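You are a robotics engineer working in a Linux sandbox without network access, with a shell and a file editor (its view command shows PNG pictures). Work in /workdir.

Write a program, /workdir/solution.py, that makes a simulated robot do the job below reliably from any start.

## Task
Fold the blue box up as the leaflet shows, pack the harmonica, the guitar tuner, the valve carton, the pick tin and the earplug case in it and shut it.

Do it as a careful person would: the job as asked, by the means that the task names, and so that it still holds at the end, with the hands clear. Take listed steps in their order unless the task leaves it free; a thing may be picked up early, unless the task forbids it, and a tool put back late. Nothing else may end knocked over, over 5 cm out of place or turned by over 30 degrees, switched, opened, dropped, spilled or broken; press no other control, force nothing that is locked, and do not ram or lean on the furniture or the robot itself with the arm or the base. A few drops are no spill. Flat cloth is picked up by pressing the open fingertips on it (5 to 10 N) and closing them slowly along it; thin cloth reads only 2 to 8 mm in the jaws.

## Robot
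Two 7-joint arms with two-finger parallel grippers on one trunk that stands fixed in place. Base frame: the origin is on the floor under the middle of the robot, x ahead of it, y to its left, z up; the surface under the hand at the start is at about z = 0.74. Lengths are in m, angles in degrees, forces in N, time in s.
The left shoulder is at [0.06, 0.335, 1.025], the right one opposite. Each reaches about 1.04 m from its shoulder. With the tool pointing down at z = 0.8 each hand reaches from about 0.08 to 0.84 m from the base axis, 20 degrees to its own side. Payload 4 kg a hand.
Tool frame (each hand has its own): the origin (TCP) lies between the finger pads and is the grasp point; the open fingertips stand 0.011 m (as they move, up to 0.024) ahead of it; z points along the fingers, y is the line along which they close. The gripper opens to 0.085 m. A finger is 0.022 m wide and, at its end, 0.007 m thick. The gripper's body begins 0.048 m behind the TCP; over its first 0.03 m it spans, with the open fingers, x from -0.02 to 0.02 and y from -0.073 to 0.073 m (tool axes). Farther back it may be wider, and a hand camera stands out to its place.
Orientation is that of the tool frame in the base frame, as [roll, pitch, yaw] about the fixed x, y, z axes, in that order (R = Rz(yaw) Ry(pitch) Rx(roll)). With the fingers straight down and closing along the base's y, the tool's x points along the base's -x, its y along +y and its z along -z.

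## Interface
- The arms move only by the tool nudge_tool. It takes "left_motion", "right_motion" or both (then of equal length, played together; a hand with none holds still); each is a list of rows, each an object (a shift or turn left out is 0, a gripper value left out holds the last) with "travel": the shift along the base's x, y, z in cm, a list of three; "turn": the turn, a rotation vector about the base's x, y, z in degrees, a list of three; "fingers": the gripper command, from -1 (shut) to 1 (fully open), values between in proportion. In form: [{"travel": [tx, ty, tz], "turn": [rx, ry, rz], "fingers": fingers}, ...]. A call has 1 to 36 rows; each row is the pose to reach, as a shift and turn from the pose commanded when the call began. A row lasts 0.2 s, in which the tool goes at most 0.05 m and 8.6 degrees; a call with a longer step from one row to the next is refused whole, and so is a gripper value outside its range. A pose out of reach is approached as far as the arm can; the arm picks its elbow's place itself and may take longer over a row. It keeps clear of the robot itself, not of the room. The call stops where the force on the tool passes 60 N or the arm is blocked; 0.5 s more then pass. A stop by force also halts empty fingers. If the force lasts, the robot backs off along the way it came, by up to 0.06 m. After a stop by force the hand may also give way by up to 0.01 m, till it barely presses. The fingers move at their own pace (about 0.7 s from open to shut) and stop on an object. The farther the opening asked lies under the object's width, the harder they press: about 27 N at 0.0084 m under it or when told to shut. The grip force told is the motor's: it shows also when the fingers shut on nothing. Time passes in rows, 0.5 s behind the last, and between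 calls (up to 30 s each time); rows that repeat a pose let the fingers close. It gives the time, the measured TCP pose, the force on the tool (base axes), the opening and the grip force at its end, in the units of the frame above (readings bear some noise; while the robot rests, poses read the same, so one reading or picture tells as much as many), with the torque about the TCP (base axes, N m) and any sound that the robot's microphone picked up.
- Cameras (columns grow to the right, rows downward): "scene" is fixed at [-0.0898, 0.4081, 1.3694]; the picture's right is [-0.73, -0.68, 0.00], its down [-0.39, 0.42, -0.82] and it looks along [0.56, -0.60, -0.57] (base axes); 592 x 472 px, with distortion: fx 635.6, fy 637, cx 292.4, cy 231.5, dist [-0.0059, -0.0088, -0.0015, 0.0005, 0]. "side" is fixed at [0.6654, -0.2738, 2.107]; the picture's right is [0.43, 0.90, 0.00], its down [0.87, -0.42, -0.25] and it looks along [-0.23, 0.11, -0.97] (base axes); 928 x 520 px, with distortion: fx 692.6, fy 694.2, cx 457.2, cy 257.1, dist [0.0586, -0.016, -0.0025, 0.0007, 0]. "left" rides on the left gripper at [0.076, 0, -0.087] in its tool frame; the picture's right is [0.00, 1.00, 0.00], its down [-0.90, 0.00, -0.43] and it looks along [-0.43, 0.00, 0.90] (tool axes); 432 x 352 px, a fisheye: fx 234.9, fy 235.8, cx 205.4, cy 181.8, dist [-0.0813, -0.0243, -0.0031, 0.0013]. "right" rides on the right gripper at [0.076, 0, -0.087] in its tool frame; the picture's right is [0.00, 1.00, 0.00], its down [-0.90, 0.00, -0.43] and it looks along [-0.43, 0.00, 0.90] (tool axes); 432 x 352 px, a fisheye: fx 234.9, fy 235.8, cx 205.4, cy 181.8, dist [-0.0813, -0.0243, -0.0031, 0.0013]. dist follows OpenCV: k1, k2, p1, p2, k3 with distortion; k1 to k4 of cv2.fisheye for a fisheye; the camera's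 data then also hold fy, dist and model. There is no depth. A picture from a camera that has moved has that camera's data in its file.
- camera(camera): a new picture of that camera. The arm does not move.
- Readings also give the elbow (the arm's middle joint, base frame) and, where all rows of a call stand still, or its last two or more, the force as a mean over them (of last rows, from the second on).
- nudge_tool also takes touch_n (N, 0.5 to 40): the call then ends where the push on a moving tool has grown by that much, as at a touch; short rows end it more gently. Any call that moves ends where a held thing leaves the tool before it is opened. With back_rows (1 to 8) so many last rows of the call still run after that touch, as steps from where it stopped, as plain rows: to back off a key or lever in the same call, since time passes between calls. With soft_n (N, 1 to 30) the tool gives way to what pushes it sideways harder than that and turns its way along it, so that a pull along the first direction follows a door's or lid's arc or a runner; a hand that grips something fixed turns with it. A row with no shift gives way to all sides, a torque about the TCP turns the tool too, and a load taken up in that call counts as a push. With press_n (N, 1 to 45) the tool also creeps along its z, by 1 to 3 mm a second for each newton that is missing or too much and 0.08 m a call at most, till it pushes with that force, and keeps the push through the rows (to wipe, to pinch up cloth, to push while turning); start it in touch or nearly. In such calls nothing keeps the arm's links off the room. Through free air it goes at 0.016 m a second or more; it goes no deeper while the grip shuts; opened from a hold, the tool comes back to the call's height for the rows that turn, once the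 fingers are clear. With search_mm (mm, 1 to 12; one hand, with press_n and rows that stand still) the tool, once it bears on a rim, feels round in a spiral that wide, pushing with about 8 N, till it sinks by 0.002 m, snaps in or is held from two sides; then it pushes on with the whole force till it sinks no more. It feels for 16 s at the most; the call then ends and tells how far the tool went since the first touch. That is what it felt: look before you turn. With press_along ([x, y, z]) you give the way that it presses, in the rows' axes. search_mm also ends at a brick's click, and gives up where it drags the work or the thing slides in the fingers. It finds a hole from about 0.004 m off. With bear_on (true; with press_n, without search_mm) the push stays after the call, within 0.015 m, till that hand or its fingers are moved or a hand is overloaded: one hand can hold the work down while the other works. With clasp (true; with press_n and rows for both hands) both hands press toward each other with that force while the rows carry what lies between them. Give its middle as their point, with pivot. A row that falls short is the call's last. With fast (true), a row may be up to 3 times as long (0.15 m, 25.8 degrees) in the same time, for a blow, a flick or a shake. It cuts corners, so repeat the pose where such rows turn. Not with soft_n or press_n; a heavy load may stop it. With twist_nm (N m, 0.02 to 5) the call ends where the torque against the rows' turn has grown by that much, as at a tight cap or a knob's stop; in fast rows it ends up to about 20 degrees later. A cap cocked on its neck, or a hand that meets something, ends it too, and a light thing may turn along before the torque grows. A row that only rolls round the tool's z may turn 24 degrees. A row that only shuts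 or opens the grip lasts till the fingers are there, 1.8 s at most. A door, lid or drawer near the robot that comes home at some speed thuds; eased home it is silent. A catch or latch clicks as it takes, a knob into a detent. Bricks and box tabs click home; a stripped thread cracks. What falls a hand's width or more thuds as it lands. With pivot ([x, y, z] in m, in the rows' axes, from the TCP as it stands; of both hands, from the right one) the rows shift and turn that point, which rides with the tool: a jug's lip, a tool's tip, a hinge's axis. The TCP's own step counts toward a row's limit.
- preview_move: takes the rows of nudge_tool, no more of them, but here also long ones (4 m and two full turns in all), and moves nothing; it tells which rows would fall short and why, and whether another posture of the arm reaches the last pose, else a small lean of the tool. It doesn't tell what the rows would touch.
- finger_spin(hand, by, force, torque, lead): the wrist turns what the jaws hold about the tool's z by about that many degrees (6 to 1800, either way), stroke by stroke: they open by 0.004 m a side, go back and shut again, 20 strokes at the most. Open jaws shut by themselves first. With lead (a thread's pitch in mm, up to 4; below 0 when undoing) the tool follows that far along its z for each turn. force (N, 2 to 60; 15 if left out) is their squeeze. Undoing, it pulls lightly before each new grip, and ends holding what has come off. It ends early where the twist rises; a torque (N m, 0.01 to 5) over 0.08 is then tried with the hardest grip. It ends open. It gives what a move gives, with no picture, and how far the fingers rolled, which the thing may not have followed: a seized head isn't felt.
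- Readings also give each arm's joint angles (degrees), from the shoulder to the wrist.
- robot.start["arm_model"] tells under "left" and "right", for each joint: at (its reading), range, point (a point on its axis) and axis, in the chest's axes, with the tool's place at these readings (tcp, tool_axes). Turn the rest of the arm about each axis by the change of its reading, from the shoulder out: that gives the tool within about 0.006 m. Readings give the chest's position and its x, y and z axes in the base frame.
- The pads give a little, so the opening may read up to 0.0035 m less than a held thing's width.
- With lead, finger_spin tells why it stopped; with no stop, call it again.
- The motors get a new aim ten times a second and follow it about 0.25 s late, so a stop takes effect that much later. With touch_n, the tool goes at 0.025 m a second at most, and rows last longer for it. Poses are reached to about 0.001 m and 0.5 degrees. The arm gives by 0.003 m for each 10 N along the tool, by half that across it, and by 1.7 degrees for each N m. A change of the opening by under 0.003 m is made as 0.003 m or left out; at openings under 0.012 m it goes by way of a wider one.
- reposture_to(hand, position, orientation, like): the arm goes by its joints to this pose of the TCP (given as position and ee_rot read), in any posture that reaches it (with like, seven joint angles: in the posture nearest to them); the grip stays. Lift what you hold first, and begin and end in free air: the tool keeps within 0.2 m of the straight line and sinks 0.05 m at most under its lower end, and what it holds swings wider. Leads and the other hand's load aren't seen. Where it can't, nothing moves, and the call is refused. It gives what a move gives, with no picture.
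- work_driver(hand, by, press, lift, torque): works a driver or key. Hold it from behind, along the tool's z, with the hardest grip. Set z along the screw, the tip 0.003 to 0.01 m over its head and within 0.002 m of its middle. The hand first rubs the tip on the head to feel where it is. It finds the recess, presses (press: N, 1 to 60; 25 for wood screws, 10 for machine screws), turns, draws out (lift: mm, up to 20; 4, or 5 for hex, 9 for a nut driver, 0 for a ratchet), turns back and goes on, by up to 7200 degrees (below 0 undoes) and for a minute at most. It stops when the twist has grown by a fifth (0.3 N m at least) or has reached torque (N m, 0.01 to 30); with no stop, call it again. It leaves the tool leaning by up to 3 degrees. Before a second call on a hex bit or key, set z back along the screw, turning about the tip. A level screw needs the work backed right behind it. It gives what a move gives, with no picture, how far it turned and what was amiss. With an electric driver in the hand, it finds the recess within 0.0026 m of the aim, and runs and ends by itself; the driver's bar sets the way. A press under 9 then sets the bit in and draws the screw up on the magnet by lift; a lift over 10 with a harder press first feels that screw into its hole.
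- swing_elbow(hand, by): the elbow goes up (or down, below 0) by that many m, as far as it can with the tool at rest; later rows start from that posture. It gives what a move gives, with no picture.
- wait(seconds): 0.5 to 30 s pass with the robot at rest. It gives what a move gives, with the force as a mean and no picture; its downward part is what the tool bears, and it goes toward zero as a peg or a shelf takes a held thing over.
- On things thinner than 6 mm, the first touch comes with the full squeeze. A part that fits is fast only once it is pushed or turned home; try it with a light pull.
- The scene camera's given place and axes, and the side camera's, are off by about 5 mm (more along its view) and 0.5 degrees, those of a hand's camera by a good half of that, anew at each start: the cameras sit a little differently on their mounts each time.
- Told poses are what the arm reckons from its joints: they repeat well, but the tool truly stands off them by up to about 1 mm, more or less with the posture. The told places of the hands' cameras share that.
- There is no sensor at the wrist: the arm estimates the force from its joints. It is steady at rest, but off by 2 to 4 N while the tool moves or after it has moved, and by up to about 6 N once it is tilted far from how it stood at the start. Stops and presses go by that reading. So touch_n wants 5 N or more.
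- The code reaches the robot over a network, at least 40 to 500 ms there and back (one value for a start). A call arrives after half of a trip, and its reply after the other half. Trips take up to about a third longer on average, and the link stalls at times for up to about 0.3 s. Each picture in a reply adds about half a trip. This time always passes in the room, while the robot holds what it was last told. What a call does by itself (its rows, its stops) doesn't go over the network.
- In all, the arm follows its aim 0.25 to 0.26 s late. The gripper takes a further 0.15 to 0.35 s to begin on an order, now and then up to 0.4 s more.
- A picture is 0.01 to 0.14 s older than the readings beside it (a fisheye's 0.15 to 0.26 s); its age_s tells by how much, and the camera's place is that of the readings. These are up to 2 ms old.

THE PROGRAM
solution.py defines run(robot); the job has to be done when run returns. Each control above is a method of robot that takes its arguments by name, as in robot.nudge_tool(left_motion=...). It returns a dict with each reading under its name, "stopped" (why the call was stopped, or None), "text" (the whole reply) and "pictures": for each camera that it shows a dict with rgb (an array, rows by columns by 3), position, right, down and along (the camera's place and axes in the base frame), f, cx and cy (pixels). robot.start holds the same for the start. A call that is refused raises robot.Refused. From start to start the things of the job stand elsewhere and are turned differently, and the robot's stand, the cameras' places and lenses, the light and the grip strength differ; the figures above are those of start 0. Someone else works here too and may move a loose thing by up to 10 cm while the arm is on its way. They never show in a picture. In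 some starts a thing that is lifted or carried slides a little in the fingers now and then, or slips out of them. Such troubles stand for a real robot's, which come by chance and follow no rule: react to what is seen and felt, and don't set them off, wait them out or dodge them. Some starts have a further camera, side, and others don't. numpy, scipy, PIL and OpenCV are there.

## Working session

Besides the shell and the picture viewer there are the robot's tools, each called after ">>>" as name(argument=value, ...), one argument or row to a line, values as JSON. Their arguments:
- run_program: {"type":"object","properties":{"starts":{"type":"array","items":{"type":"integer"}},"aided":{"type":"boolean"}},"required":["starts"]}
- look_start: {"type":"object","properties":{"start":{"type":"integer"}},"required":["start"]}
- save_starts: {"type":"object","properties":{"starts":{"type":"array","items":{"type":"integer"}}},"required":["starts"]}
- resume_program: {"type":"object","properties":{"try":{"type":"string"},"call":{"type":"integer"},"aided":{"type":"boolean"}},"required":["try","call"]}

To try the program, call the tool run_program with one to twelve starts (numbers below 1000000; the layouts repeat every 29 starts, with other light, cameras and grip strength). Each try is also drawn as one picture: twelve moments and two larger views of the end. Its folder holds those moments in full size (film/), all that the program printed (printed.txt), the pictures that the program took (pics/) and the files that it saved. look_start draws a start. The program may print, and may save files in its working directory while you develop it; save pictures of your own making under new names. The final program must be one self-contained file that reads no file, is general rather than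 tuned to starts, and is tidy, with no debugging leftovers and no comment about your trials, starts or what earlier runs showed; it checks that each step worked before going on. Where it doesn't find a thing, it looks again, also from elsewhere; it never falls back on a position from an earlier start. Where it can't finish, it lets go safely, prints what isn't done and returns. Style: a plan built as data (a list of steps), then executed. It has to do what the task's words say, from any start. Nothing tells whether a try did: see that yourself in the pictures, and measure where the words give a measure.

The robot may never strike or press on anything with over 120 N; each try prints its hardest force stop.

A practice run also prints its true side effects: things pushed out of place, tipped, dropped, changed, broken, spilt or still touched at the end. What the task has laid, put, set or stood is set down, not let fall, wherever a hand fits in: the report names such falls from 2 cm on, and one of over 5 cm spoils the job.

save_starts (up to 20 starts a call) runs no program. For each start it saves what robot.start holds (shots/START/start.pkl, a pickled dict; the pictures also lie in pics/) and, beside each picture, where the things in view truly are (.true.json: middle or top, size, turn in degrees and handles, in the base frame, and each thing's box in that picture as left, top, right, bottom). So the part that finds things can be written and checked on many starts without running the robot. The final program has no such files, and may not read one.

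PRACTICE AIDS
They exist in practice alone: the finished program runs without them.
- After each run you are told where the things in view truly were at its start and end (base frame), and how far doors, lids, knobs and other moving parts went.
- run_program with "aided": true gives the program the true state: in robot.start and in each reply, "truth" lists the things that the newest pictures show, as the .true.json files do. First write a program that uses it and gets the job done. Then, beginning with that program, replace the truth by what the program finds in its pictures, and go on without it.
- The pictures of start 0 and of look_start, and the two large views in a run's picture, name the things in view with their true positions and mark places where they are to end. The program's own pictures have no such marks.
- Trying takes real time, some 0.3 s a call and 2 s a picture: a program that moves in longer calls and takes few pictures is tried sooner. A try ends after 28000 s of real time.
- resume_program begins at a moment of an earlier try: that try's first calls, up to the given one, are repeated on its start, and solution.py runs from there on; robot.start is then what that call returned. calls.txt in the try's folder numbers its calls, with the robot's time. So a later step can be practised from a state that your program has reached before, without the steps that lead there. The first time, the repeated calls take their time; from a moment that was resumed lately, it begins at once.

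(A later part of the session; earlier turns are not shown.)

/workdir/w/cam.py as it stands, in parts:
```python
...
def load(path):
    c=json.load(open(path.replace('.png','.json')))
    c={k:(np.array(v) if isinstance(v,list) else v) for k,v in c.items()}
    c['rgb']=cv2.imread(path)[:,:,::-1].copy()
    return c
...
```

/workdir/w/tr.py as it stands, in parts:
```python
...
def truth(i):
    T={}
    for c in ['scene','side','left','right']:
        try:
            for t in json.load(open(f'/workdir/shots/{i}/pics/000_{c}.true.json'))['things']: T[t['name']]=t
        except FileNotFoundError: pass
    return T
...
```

```bash
cd /workdir; ls; ls w; cat w/m1_rig.py; cat w/m3_job.py; cat w/dev.py; cat solution.py
```

```text
pics
runs
shots
solution.py
start0
w
__pycache__
a.png
b.png
built.py
c.png
cam.py
d.png
dev.py
lib.py
logs
m1_rig.py
m3_job.py
mont.py
states
tr.py
"""Folds a roll-end mailer box from its flat blank, packs five things in it and shuts it.

Lengths are in mm and angles in degrees. The box frame has its origin on the table under
the middle of the box's floor, x toward the near side wall, y toward the lid and z up.
"""
import cv2
import numpy as np
from scipy.optimize import least_squares
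from scipy.spatial.transform import Rotation

LEFT, RIGHT = "left", "right"
HANDS = (LEFT, RIGHT)
X, Y, Z = np.eye(3)


class Failed(Exception):
    """A step could not be done."""


def vec(*values):
    return np.array(values, float)


def unit(v):
    return np.asarray(v, float) / np.linalg.norm(v)


def sin(degrees):
    return np.sin(np.radians(degrees))


def cos(degrees):
    return np.cos(np.radians(degrees))


def wrap(degrees, period=360.0):
    return (degrees + period / 2) % period - period / 2


def turn(axis, degrees):
    return Rotation.from_rotvec(unit(axis) * np.radians(degrees)).as_matrix()


def rotvec(matrix):
    return Rotation.from_matrix(matrix).as_rotvec(degrees=True)


def from_rotvec(degrees):
    return Rotation.from_rotvec(degrees, degrees=True).as_matrix()


def upright(x_axis, lean=(0, 0)):
    """Tool axes for fingers that point down, the wrist leaning by the given (x, y) degrees."""
    x_axis = unit(x_axis)
    axes = np.column_stack([x_axis, np.cross(-Z, x_axis), -Z])
    return from_rotvec(np.cross(Z, vec(lean[0], lean[1], 0))) @ axes


class Frame:
    """A place and heading on the table."""

    def __init__(self, origin, yaw):
        self.origin, self.yaw, self.axes = vec(*origin), float(yaw), turn(Z, yaw)

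    def world(self, points):
        return np.asarray(points, float) @ self.axes.T + self.origin

    def local(self, points):
        return (np.asarray(points, float) - self.origin) @ self.axes

    def moved(self, shift, yaw=0.0):
        return Frame(self.world(vec(shift[0], shift[1], 0)), self.yaw + yaw)


# ---------------------------------------------------------------------------- the robot

FULL_OPENING = 85.0
FINGER_HALF_WIDTH = 11.0
FINGER_THICKNESS = 7.0
TIP_TO_WRIST = 333.0
WRIST_REACH = (262.0, 705.0)
JOINT_GIVE = vec(1, 1, 1, 1, 3, 3, 3) / 500e3  # radians for each N mm


def tip_ahead(opening):
    """How far the fingertips stand ahead of the TCP."""
    return np.sqrt(57.5 ** 2 - (opening / 2 - 5.6) ** 2) - 33.0


class Arm:
    """One arm's commanded pose, last readings and kinematics, in the base frame."""

    def __init__(self, name, start):
        self.name = name
        self.model = start["arm_model"][name]
        self.chest = vec(*start["chest position"]) * 1000
        self.shoulder = self.chest + vec(*self.model["point"][1]) * 1000
        self.read(start)
        self.aim_tcp, self.aim_axes, self.aim_opening = self.tcp, self.axes, min(self.opening, FULL_OPENING)

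    def read(self, reply):
        self.tcp = vec(*reply[self.name + "_position"]) * 1000
        self.axes = Rotation.from_euler("xyz", reply[self.name + "_ee_rot"], degrees=True).as_matrix()
        self.force = vec(*reply[self.name + "_force"])
        self.opening = reply[self.name + "_grip_width"] * 1000
        self.joints = vec(*reply[self.name + "_joint angles"])

    @property
    def tip(self):
        return self.tcp + self.axes[:, 2] * tip_ahead(self.opening)

    @property
    def aim_tip(self):
        return self.aim_tcp + self.aim_axes[:, 2] * tip_ahead(self.aim_opening)

    def jacobian(self):
        rotation, shift, columns = np.eye(3), self.chest, []
        for now, at, point, axis in zip(self.joints, *(self.model[k] for k in ("at", "point", "axis"))):
            point, axis = rotation @ vec(*point) * 1000 + shift, rotation @ vec(*axis)
            columns.append(np.cross(axis, self.tip - point))
            step = turn(axis, now - at)
            rotation, shift = step @ rotation, step @ (shift - point) + point
        return np.array(columns).T

    def give(self, push):
        """How far past the fingertip to aim for it to push with the given force."""
        jacobian = self.jacobian()
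        return jacobian @ (JOINT_GIVE * (jacobian.T @ push))

    def within_reach(self, tip, axes):
        """The given tool axes, tilted no more than the wrist needs to get there."""
        for _ in range(60):
            out = tip - axes[:, 2] * TIP_TO_WRIST - self.shoulder
            distance = np.linalg.norm(out)
            if WRIST_REACH[0] <= distance <= WRIST_REACH[1]:
                break
            axes = turn(np.cross(Z, out), 0.7 if distance < WRIST_REACH[0] else -0.7) @ axes
        return axes


class Rig:
    """Moves the fingertips along paths. A waypoint is (tip, tool axes, opening); None keeps a value."""

    def __init__(self, robot):
        self.robot = robot
        self.arms = {name: Arm(name, robot.start) for name in HANDS}
        self.sounds = []

    def call(self, control, **arguments):
        reply = getattr(self.robot, control)(**arguments)
        if LEFT + "_position" in reply:
            for arm in self.arms.values():
                arm.read(reply)
        self.sounds += [line for line in reply["text"].splitlines() if line.startswith("sound")]
        return reply

    def wait(self, seconds):
        self.call("wait", seconds=seconds)

    def rows(self, hand, path, step):
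        arm = self.arms[hand]
        tcp, axes, opening = arm.aim_tcp, arm.aim_axes, arm.aim_opening
        rows = []
        for waypoint in path:
            tip, new_axes, new_opening = (list(waypoint) + [None, None])[:3]
            new_axes = axes if new_axes is None else new_axes
            opening = opening if new_opening is None else new_opening
            ahead = tip_ahead(opening)
            start = tcp + axes[:, 2] * ahead
            tip = start if tip is None else tip
            spin = rotvec(new_axes @ axes.T)
            length = np.linalg.norm(tip - start) + np.radians(np.linalg.norm(spin)) * ahead
            count = max(1, int(np.ceil(max(length / step, np.linalg.norm(spin) / 8.0))))
            for part in np.arange(1, count + 1) / count:
                row_axes = from_rotvec(spin * part) @ axes
                rows.append((start + (tip - start) * part - row_axes[:, 2] * ahead, row_axes, opening))
            tcp, axes = rows[-1][:2]
        return rows

    def move(self, paths, step=45.0, **options):
        """Plays the hands' paths together. Returns why the motion stopped early, or None."""
        rows = {hand: self.rows(hand, path, step) for hand, path in paths.items()}
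        count = max(map(len, rows.values()))
        for first in range(0, count, 36):
            parts = {hand: [r[min(k, len(r) - 1)] for k in range(first, min(first + 36, count))]
                     for hand, r in rows.items()}
            motions = {hand + "_motion": [self.row(self.arms[hand], *row) for row in part]
                       for hand, part in parts.items()}
            stopped = self.call("nudge_tool", **motions, **options)["stopped"]
            for hand, part in parts.items():
                arm = self.arms[hand]
                arm.aim_tcp, arm.aim_axes, arm.aim_opening = part[-1]
                if stopped:
                    arm.aim_tcp, arm.aim_axes = arm.tcp, arm.axes
            if stopped:
                return stopped
        return None

    @staticmethod
    def row(arm, tcp, axes, opening):
        return {"travel": ((tcp - arm.aim_tcp) / 10).tolist(),
                "turn": rotvec(axes @ arm.aim_axes.T).tolist(),
                "fingers": float(np.clip(2 * opening / FULL_OPENING - 1, -1, 1))}


# ---------------------------------------------------------------------------- the job

BOARD = 3.2
SAFE_HEIGHT = 120.0


class Job:
    def __init__(self, robot):
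        self.rig = Rig(robot)
        self.arms = self.rig.arms
        self.box = None
        self.table = {LEFT: 739.5, RIGHT: 739.3}

    # -- motion in the box frame

    def tip(self, hand):
        return self.box.local(self.arms[hand].tip)

    def aim(self, hand):
        return self.box.local(self.arms[hand].aim_tip)

    def axes(self, hand):
        return self.box.axes.T @ self.arms[hand].aim_axes

    def force(self, hand):
        return self.arms[hand].force @ self.box.axes

    def give(self, hand, push):
        return self.arms[hand].give(self.box.axes @ push) @ self.box.axes

    def reachable(self, hand, tip, axes):
        return self.box.axes.T @ self.arms[hand].within_reach(self.box.world(tip), self.box.axes @ axes)

    def go(self, paths, step=45.0, **options):
        def placed(tip, axes=None, opening=None):
            return (None if tip is None else self.box.world(tip),
                    None if axes is None else self.box.axes @ axes, opening)
        return self.rig.move({hand: [placed(*w) for w in path] for hand, path in paths.items()}, step, **options)

    def over(self, hand, tip, axes, opening=0.0, height=SAFE_HEIGHT):
        """A path that rises, crosses above the box and comes down to the given pose."""
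        here, top = self.aim(hand), vec(tip[0], tip[1], max(height, tip[2]))
        return [(vec(here[0], here[1], max(here[2], height)),),
                (top, self.reachable(hand, top, axes), opening), (tip, axes)]

    def hold_path(self, hand, spot, axes):
        axes = self.reachable(hand, vec(*spot, BOARD), axes)
        return self.over(hand, vec(*spot, BOARD + 8 + tip_drop(axes)), axes)

    def bear(self, hand, force, surface=BOARD):
        tip = self.aim(hand)
        tip[2] = surface + tip_drop(self.axes(hand))
        self.go({hand: [(tip,), (tip + self.give(hand, -Z * force),)]}, step=4)

    def raise_edge(self, hand, hinge, out, length, force=14.0):
        """Pushes the fingertip against a flat panel's cut edge; returns where its hinge then lies."""
        axes = self.axes(hand)
        corner = corner_offset(axes, out)
        floor = self.table[hand] - self.box.origin[2]
        idle = self.force(hand)
        self.go({hand: [(hinge + out * (length + 7) + Z * (floor - 0.3) + corner,),
                        (hinge + out * length + Z * (floor - 0.3) + corner,),
                        (hinge + out * length + Z * (floor - 0.3) + corner + self.give(hand, -out * force),)]}, step=5)
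        for _ in range(4):
            missing = force - (self.force(hand) - idle) @ out
            if missing < 2.0:
                break
            self.go({hand: [(self.aim(hand) + self.give(hand, -out * missing),)]}, step=5)
        reach = (self.tip(hand) - corner - hinge) @ out
        return hinge + out * (reach - length), self.aim(hand) - self.tip(hand)

    def fold_flap(self, hand, hinge, out, length, angle, seconds, lean_out=0.0):
        axes = self.axes(hand)
        hinge, strain = self.raise_edge(hand, hinge, out, length)
        floor = self.table[hand] - self.box.origin[2]

        def waypoint(along, up, extra):
            spot = hinge + out * along + Z * up
            tilted = self.reachable(hand, spot, axes)
            return spot + corner_offset(tilted, out) + extra, tilted

        lift = [waypoint(length * cos(a), floor + length * sin(a) - np.interp(a, (55, 80), (0, 11)),
                         strain * np.interp(a, (25, 60), (1, 0.3))) for a in (5, 10, 16, 24, 35, 48, 60, 70, 80)]
        radius = length - 11
        over = [waypoint(radius * cos(a) + BOARD / 2 * sin(a), BOARD / 2 * (1 - cos(a)) + radius * sin(a),
                         self.give(hand, 4.5 * (Z * cos(a) - out * sin(a))))
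                for a in np.linspace(90, angle, 6)]
        self.go({hand: lift}, step=5)
        self.go({hand: over}, step=8)
        self.rig.wait(seconds)
        self.go({hand: over[::-1][1:] + [waypoint(22, radius, 0)]}, step=15)


def tip_drop(axes):
    """How far the closed fingers' lowest corner lies under the middle of their tip."""
    return FINGER_HALF_WIDTH * abs(axes[2, 0]) + 4.0 * abs(axes[2, 1])


def corner_offset(axes, out):
    """From the closed fingers' lower edge that faces against `out` to the middle of their tip."""
    return out * FINGER_HALF_WIDTH * abs(axes[:, 0] @ out) + Z * tip_drop(axes)
"""development harness: builds the program from its parts, logs, saves and restores state"""
import pickle, os, sys, time, types, glob, numpy as np
np.set_printoptions(precision=1,suppress=True,linewidth=200)
def build():
    src=''.join(open(f).read() for f in sorted(glob.glob('/workdir/w/m[0-9]_*.py')))
    m=types.ModuleType('M'); sys.modules['M']=m; exec(compile(src,'/workdir/w/built.py','exec'),m.__dict__)
    open('/workdir/w/built.py','w').write(src); return m
M=build()
def key(o): return '/workdir/w/states/%.1f_%s.pkl'%(o['t'],'_'.join('%.1f'%x for x in o['left_joint angles'][:3]+o['right_joint angles'][:3]))
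class Spy:
    def __init__(s,robot):
        s.r=robot; s.start=robot.start; s.Refused=robot.Refused; s.n=0; s.T={}; s.fresh=set(); s.job=None; s.last=robot.start; s.log=[]; s.verbose=True; s.note(robot.start); s.t0=time.time()
    def note(s,o):
        t=o.get('truth')
        if t is None: return
        s.fresh=set()
        for x in t: s.T[x['name']]=x; s.fresh.add(x['name'])
    def ang(s):
        return ' '.join(f"{''.join(w[0] for w in n[9:].split()) if len(n[9:].split())>1 else n[9:]}={t['now']:.0f}" for n,t in sorted(s.T.items()) if n.startswith('blue box') and 'now' in t and n in s.fresh and abs(t['now'])>0.6)
    def __getattr__(s,name):
        def f(**kw):
            o=getattr(s.r,name)(**kw); s.n+=1; s.note(o); j=s.job
            if 'left_position' in o: s.last=o
            if name!='camera' and 'left_position' in o and j is not None and j.box is not None:
                hs=[h for h in M.HANDS if h+'_motion' in kw]
                txt=''
                for h in hs:
                    a=j.arms[h]; a.read(o)
                    txt+=f" {h[0].upper()}{j.tip(h)} F{np.round(j.force(h)).astype(int)}"+(f" w{a.opening:.1f}" if a.opening>0.5 else '')
                b=s.T.get('blue box')
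                if b and 'blue box' in s.fresh: txt+=f" box{j.box.local(np.array(b['centre'])*1000)[:2]}{M.wrap(b['yaw']-j.box.yaw):.0f}"+(f"/tilt{b['tilt']}" if b['tilt'] else '')
                extra=[l[:110] for l in o['text'].split('\n') if l and not l.startswith(('t:','left_','right_','chest','left joints','right joints'))]
                if s.verbose or extra: print(f"{s.n}",txt,s.ang(),*extra,flush=True)
                s.log.append((name,kw,{k:v for k,v in o.items() if k not in('pictures','text')},{h:(j.arms[h].aim_tcp,j.arms[h].aim_axes) for h in M.HANDS}))
            return o
        return f
    def true_frame(s):
        b=s.T['blue box']; c=np.array(b['centre'])*1000; yaw=b['yaw']
        A=[];B=[]
        for n,p in (('back wall',(0,81.6)),('front wall',(0,-81.6)),('left side',(-96.6,0)),('right side',(96.6,0))):
            if 'blue box '+n in s.fresh: A.append(p); B.append(np.array(s.T['blue box '+n]['pivot'][:2])*1000)
        if len(A)>=3:
            A=np.array(A+[(0,0)]);B=np.array(B+[c[:2]]);a=A-A.mean(0);b=B-B.mean(0)
            y=np.degrees(np.arctan2((a[:,0]*b[:,1]-a[:,1]*b[:,0]).sum(),(a*b).sum())); yaw=np.clip(M.wrap(y-yaw),-.5,.5)+yaw
            c[:2]=B.mean(0)-M.turn(M.Z,yaw)[:2,:2]@A.mean(0)
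        return M.Frame([c[0],c[1],740.],yaw)
    def mark(s,label):
        j=s.job; j.rig.robot=None
        pickle.dump((j,s.n,label),open(key(s.last),'wb')); j.rig.robot=s
        print(f"== {label}: call {s.n} t={s.last['t']:.0f} wall={time.time()-s.t0:.0f}",s.ang(),flush=True)
        pickle.dump(s.log,open('log.pkl','wb'))
def begin(robot):
    s=Spy(robot)
    if robot.start['t']>0:
        j,s.n,label=pickle.load(open(key(robot.start),'rb')); j.rig.robot=s; print('resumed after',label)
    else:
        j=M.Job(s); label=None
    s.job=j
    return s,j,label
import sys; sys.path.insert(0,'/workdir/w')
from dev import *
globals().update({k:v for k,v in M.__dict__.items() if not k.startswith('__')})
def run(robot):
    s,j,label=begin(robot)
    j.box=s.true_frame()
    def side(sg,pusher,holder,hy):
        out=X*sg; hinge=vec(96.6*sg,0,0)
        spot=hinge+out*(53+7); ax=j.reachable(pusher,spot,upright(X))
        j.go({holder:j.hold_path(holder,(-40*sg,35*hy),upright(X,(-8*sg,25*hy))),pusher:j.over(pusher,spot+corner_offset(ax,out)+Z*8,ax)})
        j.bear(holder,30)
        j.fold_flap(pusher,hinge,out,53,142,12)
        j.go({h:[(j.tip(h)*[1,1,0]+Z*100,)] for h in HANDS})
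        s.camera(camera='side'); j.box=s.true_frame()
    side(1,LEFT,RIGHT,1); s.mark('near')
    side(-1,RIGHT,LEFT,-1); s.mark('far')
```

View /workdir/start0/pics/000_scene.png

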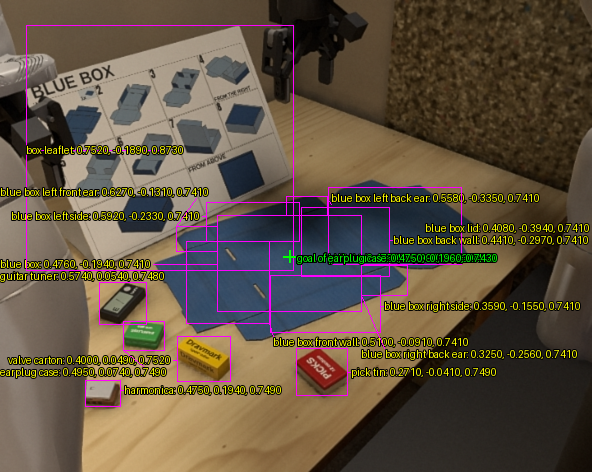

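```bash
cd /workdir; cat w/tr.py w/cam.py w/mont.py; python3 - <<'E'
import json
t=json.load(open('shots/0/pics/'+sorted(__import__('os').listdir('shots/0/pics'))[-1])) if 0 else None
import os
print(os.listdir('shots/0'),os.listdir('shots/0/pics'))
import sys; sys.path.insert(0,'w')
from tr import *
T=truth(0)
for k,v in (T.items() if isinstance(T,dict) else enumerate(T)): print(k,v)
E
ls runs
```

```text
import json,pickle,numpy as np
def truth(i):
    T={}
    for c in ['scene','side','left','right']:
        try:
            for t in json.load(open(f'/workdir/shots/{i}/pics/000_{c}.true.json'))['things']: T[t['name']]=t
        except FileNotFoundError: pass
    return T
def start(i): return pickle.load(open(f'/workdir/shots/{i}/start.pkl','rb'))
import json, cv2, numpy as np
def load(path):
    c=json.load(open(path.replace('.png','.json')))
    c={k:(np.array(v) if isinstance(v,list) else v) for k,v in c.items()}
    c['rgb']=cv2.imread(path)[:,:,::-1].copy()
    return c
def project(c,P):
    P=np.asarray(P,float); d=P-c['position']
    x=d@c['right']; y=d@c['down']; z=d@c['along']
    k=c.get('dist'); 
    if c.get('model')=='fisheye':
        r=np.hypot(x,y); th=np.arctan2(r,z); t2=th*th
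        s=th*(1+t2*(k[0]+t2*(k[1]+t2*(k[2]+t2*k[3]))))/np.maximum(r,1e-9)
        u,v=x*s,y*s; ok=th<1.25
    else:
        ok=z>0.01; z=np.maximum(z,0.01); a,b=x/z,y/z; r2=a*a+b*b
        if k is None: k=np.zeros(5)
        s=1+r2*(k[0]+r2*(k[1]+r2*k[4]))
        u=a*s+2*k[2]*a*b+k[3]*(r2+2*a*a); v=b*s+k[2]*(r2+2*b*b)+2*k[3]*a*b; ok&=r2<1.5
    return np.stack([u*c['f']+c['cx'],v*c.get('fy',c['f'])+c['cy']],-1),ok
def ortho(c,o,ex,ey,xr,yr,res):
    xs=np.arange(xr[0],xr[1],res); ys=np.arange(yr[1],yr[0],-res)
    P=np.asarray(o)+xs[None,:,None]*np.asarray(ex)+ys[:,None,None]*np.asarray(ey)
    uv,ok=project(c,P); uv[~ok]=-10
    return cv2.remap(c['rgb'],uv[...,0].astype('f4'),uv[...,1].astype('f4'),cv2.INTER_CUBIC)
def persp(c,f=500,w=900,h=700,flip=False):
    s=-1 if flip else 1
    return ortho(c,c['position']+c['along'],s*c['right'],-s*c['down'],(-w/2/f,w/2/f),(-h/2/f,h/2/f),1/f)
import sys, cv2, numpy as np
def mont(files, out, cols, scale=1.0, labels=None):
    ims=[cv2.imread(f) if isinstance(f,str) else f for f in files]
    ims=[cv2.resize(i,None,fx=scale,fy=scale,interpolation=cv2.INTER_AREA if scale<1 else cv2.INTER_CUBIC) for i in ims]
    h=max(i.shape[0] for i in ims); w=max(i.shape[1] for i in ims)
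    rows=(len(ims)+cols-1)//cols
    M=np.zeros((rows*h,cols*w,3),np.uint8)
    for k,i in enumerate(ims):
        i=i.copy()
        lab=labels[k] if labels else (files[k].split('/')[-1] if isinstance(files[k],str) else str(k))
        cv2.putText(i,lab,(3,14),cv2.FONT_HERSHEY_SIMPLEX,0.45,(0,255,255),1)
        M[(k//cols)*h:(k//cols)*h+i.shape[0],(k%cols)*w:(k%cols)*w+i.shape[1]]=i
    cv2.imwrite(out,M)
if __name__=='__main__':
    mont(sys.argv[4:],sys.argv[1],int(sys.argv[2]),float(sys.argv[3]))
['start.pkl', 'pics'] ['000_scene.png', '000_left.json', '000_left.png', '000_side.true.json', '000_scene.json', '000_scene.true.json', '000_right.true.json', '000_right.png', '000_left.true.json', '000_side.json', '000_right.json', '000_side.png']
blue box {'name': 'blue box', 'centre': [0.476, -0.194, 0.741], 'size': [0.193, 0.163, 0.003], 'yaw': 161.0, 'tilt': 0, 'foot_top_z': [0.74, 0.743], 'box': [172, 51, 307, 188]}
harmonica {'name': 'harmonica', 'centre': [0.475, 0.194, 0.749], 'size': [0.102, 0.028, 0.019], 'yaw': -141.0, 'tilt': 0, 'foot_top_z': [0.74, 0.759], 'box': [384, 117, 402, 162]}
blue box inside {'name': 'blue box inside', 'top': [0.475, -0.196, 0.743], 'size': [0.166, 0.126], 'yaw': 161.0}
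guitar tuner {'name': 'guitar tuner', 'centre': [0.574, 0.054, 0.748], 'size': [0.07, 0.036, 0.017], 'yaw': -70.0, 'tilt': 0, 'foot_top_z': [0.74, 0.757], 'box': [336, 165, 363, 193]}
valve carton {'name': 'valve carton', 'centre': [0.4, 0.049, 0.752], 'size': [0.07, 0.025, 0.025], 'yaw': -171.0, 'tilt': 0, 'foot_top_z': [0.74, 0.765], 'box': [346, 73, 376, 120]}
pick tin {'name': 'pick tin', 'centre': [0.271, -0.041, 0.749], 'size': [0.059, 0.041, 0.018], 'yaw': -9.0, 'tilt': 0, 'foot_top_z': [0.74, 0.758], 'box': [298, 3, 345, 47]}
earplug case {'name': 'earplug case', 'centre': [0.495, 0.074, 0.749], 'size': [0.048, 0.034, 0.019], 'yaw': 32.0, 'tilt': 0, 'foot_top_z': [0.74, 0.759], 'box': [353, 128, 374, 159]}
blue box back wall {'name': 'blue box back wall', 'centre': [0.441, -0.297, 0.741], 'moves': 'turns', 'axis': [-0.95, 0.32, 0.0], 'pivot': [0.449, -0.271, 0.741], 'now': -0.0, 'shut_open': [90.0, 0.0], 'box': [141, 41, 208, 160]}
blue box left side {'name': 'blue box left side', 'centre': [0.592, -0.233, 0.741], 'moves': 'turns', 'axis': [-0.32, -0.95, 0.0], 'pivot': [0.567, -0.225, 0.741], 'now': 0.0, 'shut_open': [90.0, 0.0], 'box': [165, 161, 257, 211]}
blue box left back ear {'name': 'blue box left back ear', 'centre': [0.558, -0.335, 0.741], 'handles': [[0.54, -0.353, 0.741]], 'moves': 'turns', 'axis': [-0.95, 0.32, 0.0], 'pivot': [0.568, -0.308, 0.741], 'now': 0.0, 'shut_open': [90.0, 0.0], 'box': [136, 151, 172, 186]}
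blue box right side {'name': 'blue box right side', 'centre': [0.359, -0.155, 0.741], 'moves': 'turns', 'axis': [0.32, 0.95, 0.0], 'pivot': [0.384, -0.163, 0.741], 'now': 0.0, 'shut_open': [90.0, 0.0], 'box': [210, 24, 314, 90]}
blue box front wall {'name': 'blue box front wall', 'centre': [0.51, -0.091, 0.741], 'moves': 'turns', 'axis': [0.95, -0.32, 0.0], 'pivot': [0.502, -0.117, 0.741], 'now': -0.0, 'shut_open': [90.0, 0.0], 'box': [255, 84, 331, 196]}
blue box right back ear {'name': 'blue box right back ear', 'centre': [0.325, -0.256, 0.741], 'handles': [[0.321, -0.279, 0.741]], 'moves': 'turns', 'axis': [-0.95, 0.32, 0.0], 'pivot': [0.333, -0.228, 0.741], 'now': 0.0, 'shut_open': [90.0, 0.0], 'box': [174, 19, 222, 50]}
blue box lid {'name': 'blue box lid', 'centre': [0.408, -0.394, 0.741], 'moves': 'turns', 'axis': [-0.95, 0.32, 0.0], 'pivot': [0.432, -0.321, 0.741], 'now': 0.0, 'shut_open': [90.0, 0.0], 'box': [68, 18, 177, 153]}
box leaflet {'name': 'box leaflet', 'centre': [0.752, -0.189, 0.873], 'size': [0.42, 0.193, 0.265], 'yaw': -95.0, 'tilt': 0, 'foot_top_z': [0.74, 1.005], 'box': [107, 203, 373, 366]}
blue box left front ear {'name': 'blue box left front ear', 'centre': [0.627, -0.131, 0.741], 'handles': [[0.624, -0.107, 0.741]], 'moves': 'turns', 'axis': [0.95, -0.32, 0.0], 'pivot': [0.618, -0.16, 0.741], 'now': -0.0, 'shut_open': [90.0, 0.0], 'box': [247, 189, 284, 215]}
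003_start0
004_start0
005_start0
006_start0
007_start0
008_start0
009_start0
010_start0
011_start0
012_start0
013_start1
```

```bash
cd /workdir; ls pics runs/003_start0 runs/003_start0/pics runs/012_start0 runs/012_start0/*/ | head -120; python3 - <<'E'
import sys; sys.path.insert(0,'w')
from tr import *
seen={}
for i in range(29):
    for k,v in truth(i).items():
        seen.setdefault(k,[]).append(v)
for k,v in seen.items():
    print(k,len(v),{a:b for a,b in v[0].items() if a in('shut_open','handles','moves','size')})
E
```

```text
pics:

runs/003_start0:
calls.txt
film
film.png
pics
printed.txt
solution.py

runs/003_start0/pics:
000_left.json
000_left.png
000_right.json
000_right.png
000_scene.json
000_scene.png
000_side.json
000_side.png
002_right.json
002_right.png
004_right.json
004_right.png
007_right.json
007_right.png
011_right.json
011_right.png
013_right.json
013_right.png
015_right.json
015_right.png
018_right.json
018_right.png

runs/012_start0:
calls.txt
film
film.png
printed.txt
solution.py

runs/012_start0/film/:
00_75s.png
01_86s.png
02_86s.png
03_93s.png
04_99s.png
05_107s.png
06_107s.png
07_132s.png
08_167s.png
09_199s.png
10_199s.png
11_199s.png
blue box 29 {'size': [0.193, 0.163, 0.003]}
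harmonica 29 {'size': [0.102, 0.028, 0.019]}
blue box inside 29 {'size': [0.166, 0.126]}
guitar tuner 29 {'size': [0.07, 0.036, 0.017]}
valve carton 29 {'size': [0.07, 0.025, 0.025]}
pick tin 29 {'size': [0.059, 0.041, 0.018]}
earplug case 29 {'size': [0.048, 0.034, 0.019]}
blue box back wall 23 {'moves': 'turns', 'shut_open': [90.0, 0.0]}
blue box left side 24 {'moves': 'turns', 'shut_open': [90.0, 0.0]}
blue box left back ear 14 {'handles': [[0.54, -0.353, 0.741]], 'moves': 'turns', 'shut_open': [90.0, 0.0]}
blue box right side 21 {'moves': 'turns', 'shut_open': [90.0, 0.0]}
blue box front wall 29 {'moves': 'turns', 'shut_open': [90.0, 0.0]}
blue box right back ear 13 {'handles': [[0.321, -0.279, 0.741]], 'moves': 'turns', 'shut_open': [90.0, 0.0]}
blue box lid 4 {'moves': 'turns', 'shut_open': [90.0, 0.0]}
box leaflet 7 {'size': [0.42, 0.193, 0.265]}
blue box left front ear 19 {'handles': [[0.624, -0.107, 0.741]], 'moves': 'turns', 'shut_open': [90.0, 0.0]}
orange t-shirt 11 {}
card tray 7 {'size': [0.24, 0.21, 0.045]}
blue box wall top 25 {'moves': 'turns', 'shut_open': [90.0, 0.0]}
folded orange t-shirt 15 {'size': [0.189, 0.229, 0.021]}
blue box inner wall 19 {'handles': [[0.421, 0.009, 0.741]], 'moves': 'turns', 'shut_open': [90.0, 0.0]}
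blue box right front ear 15 {'handles': [[0.503, -0.016, 0.741]], 'moves': 'turns', 'shut_open': [90.0, 0.0]}
blue box left lid wing 2 {'handles': [[0.529, -0.343, 0.741]], 'moves': 'turns', 'shut_open': [90.0, 0.0]}
blue box right lid wing 3 {'handles': [[0.439, -0.324, 0.741]], 'moves': 'turns', 'shut_open': [90.0, 0.0]}
```

```bash
cd /workdir; python3 w/mont.py w/a.png 2 1.6 runs/003_start0/pics/00{2,4,7}_right.png runs/003_start0/pics/011_right.png
```

```text
(no output)
```

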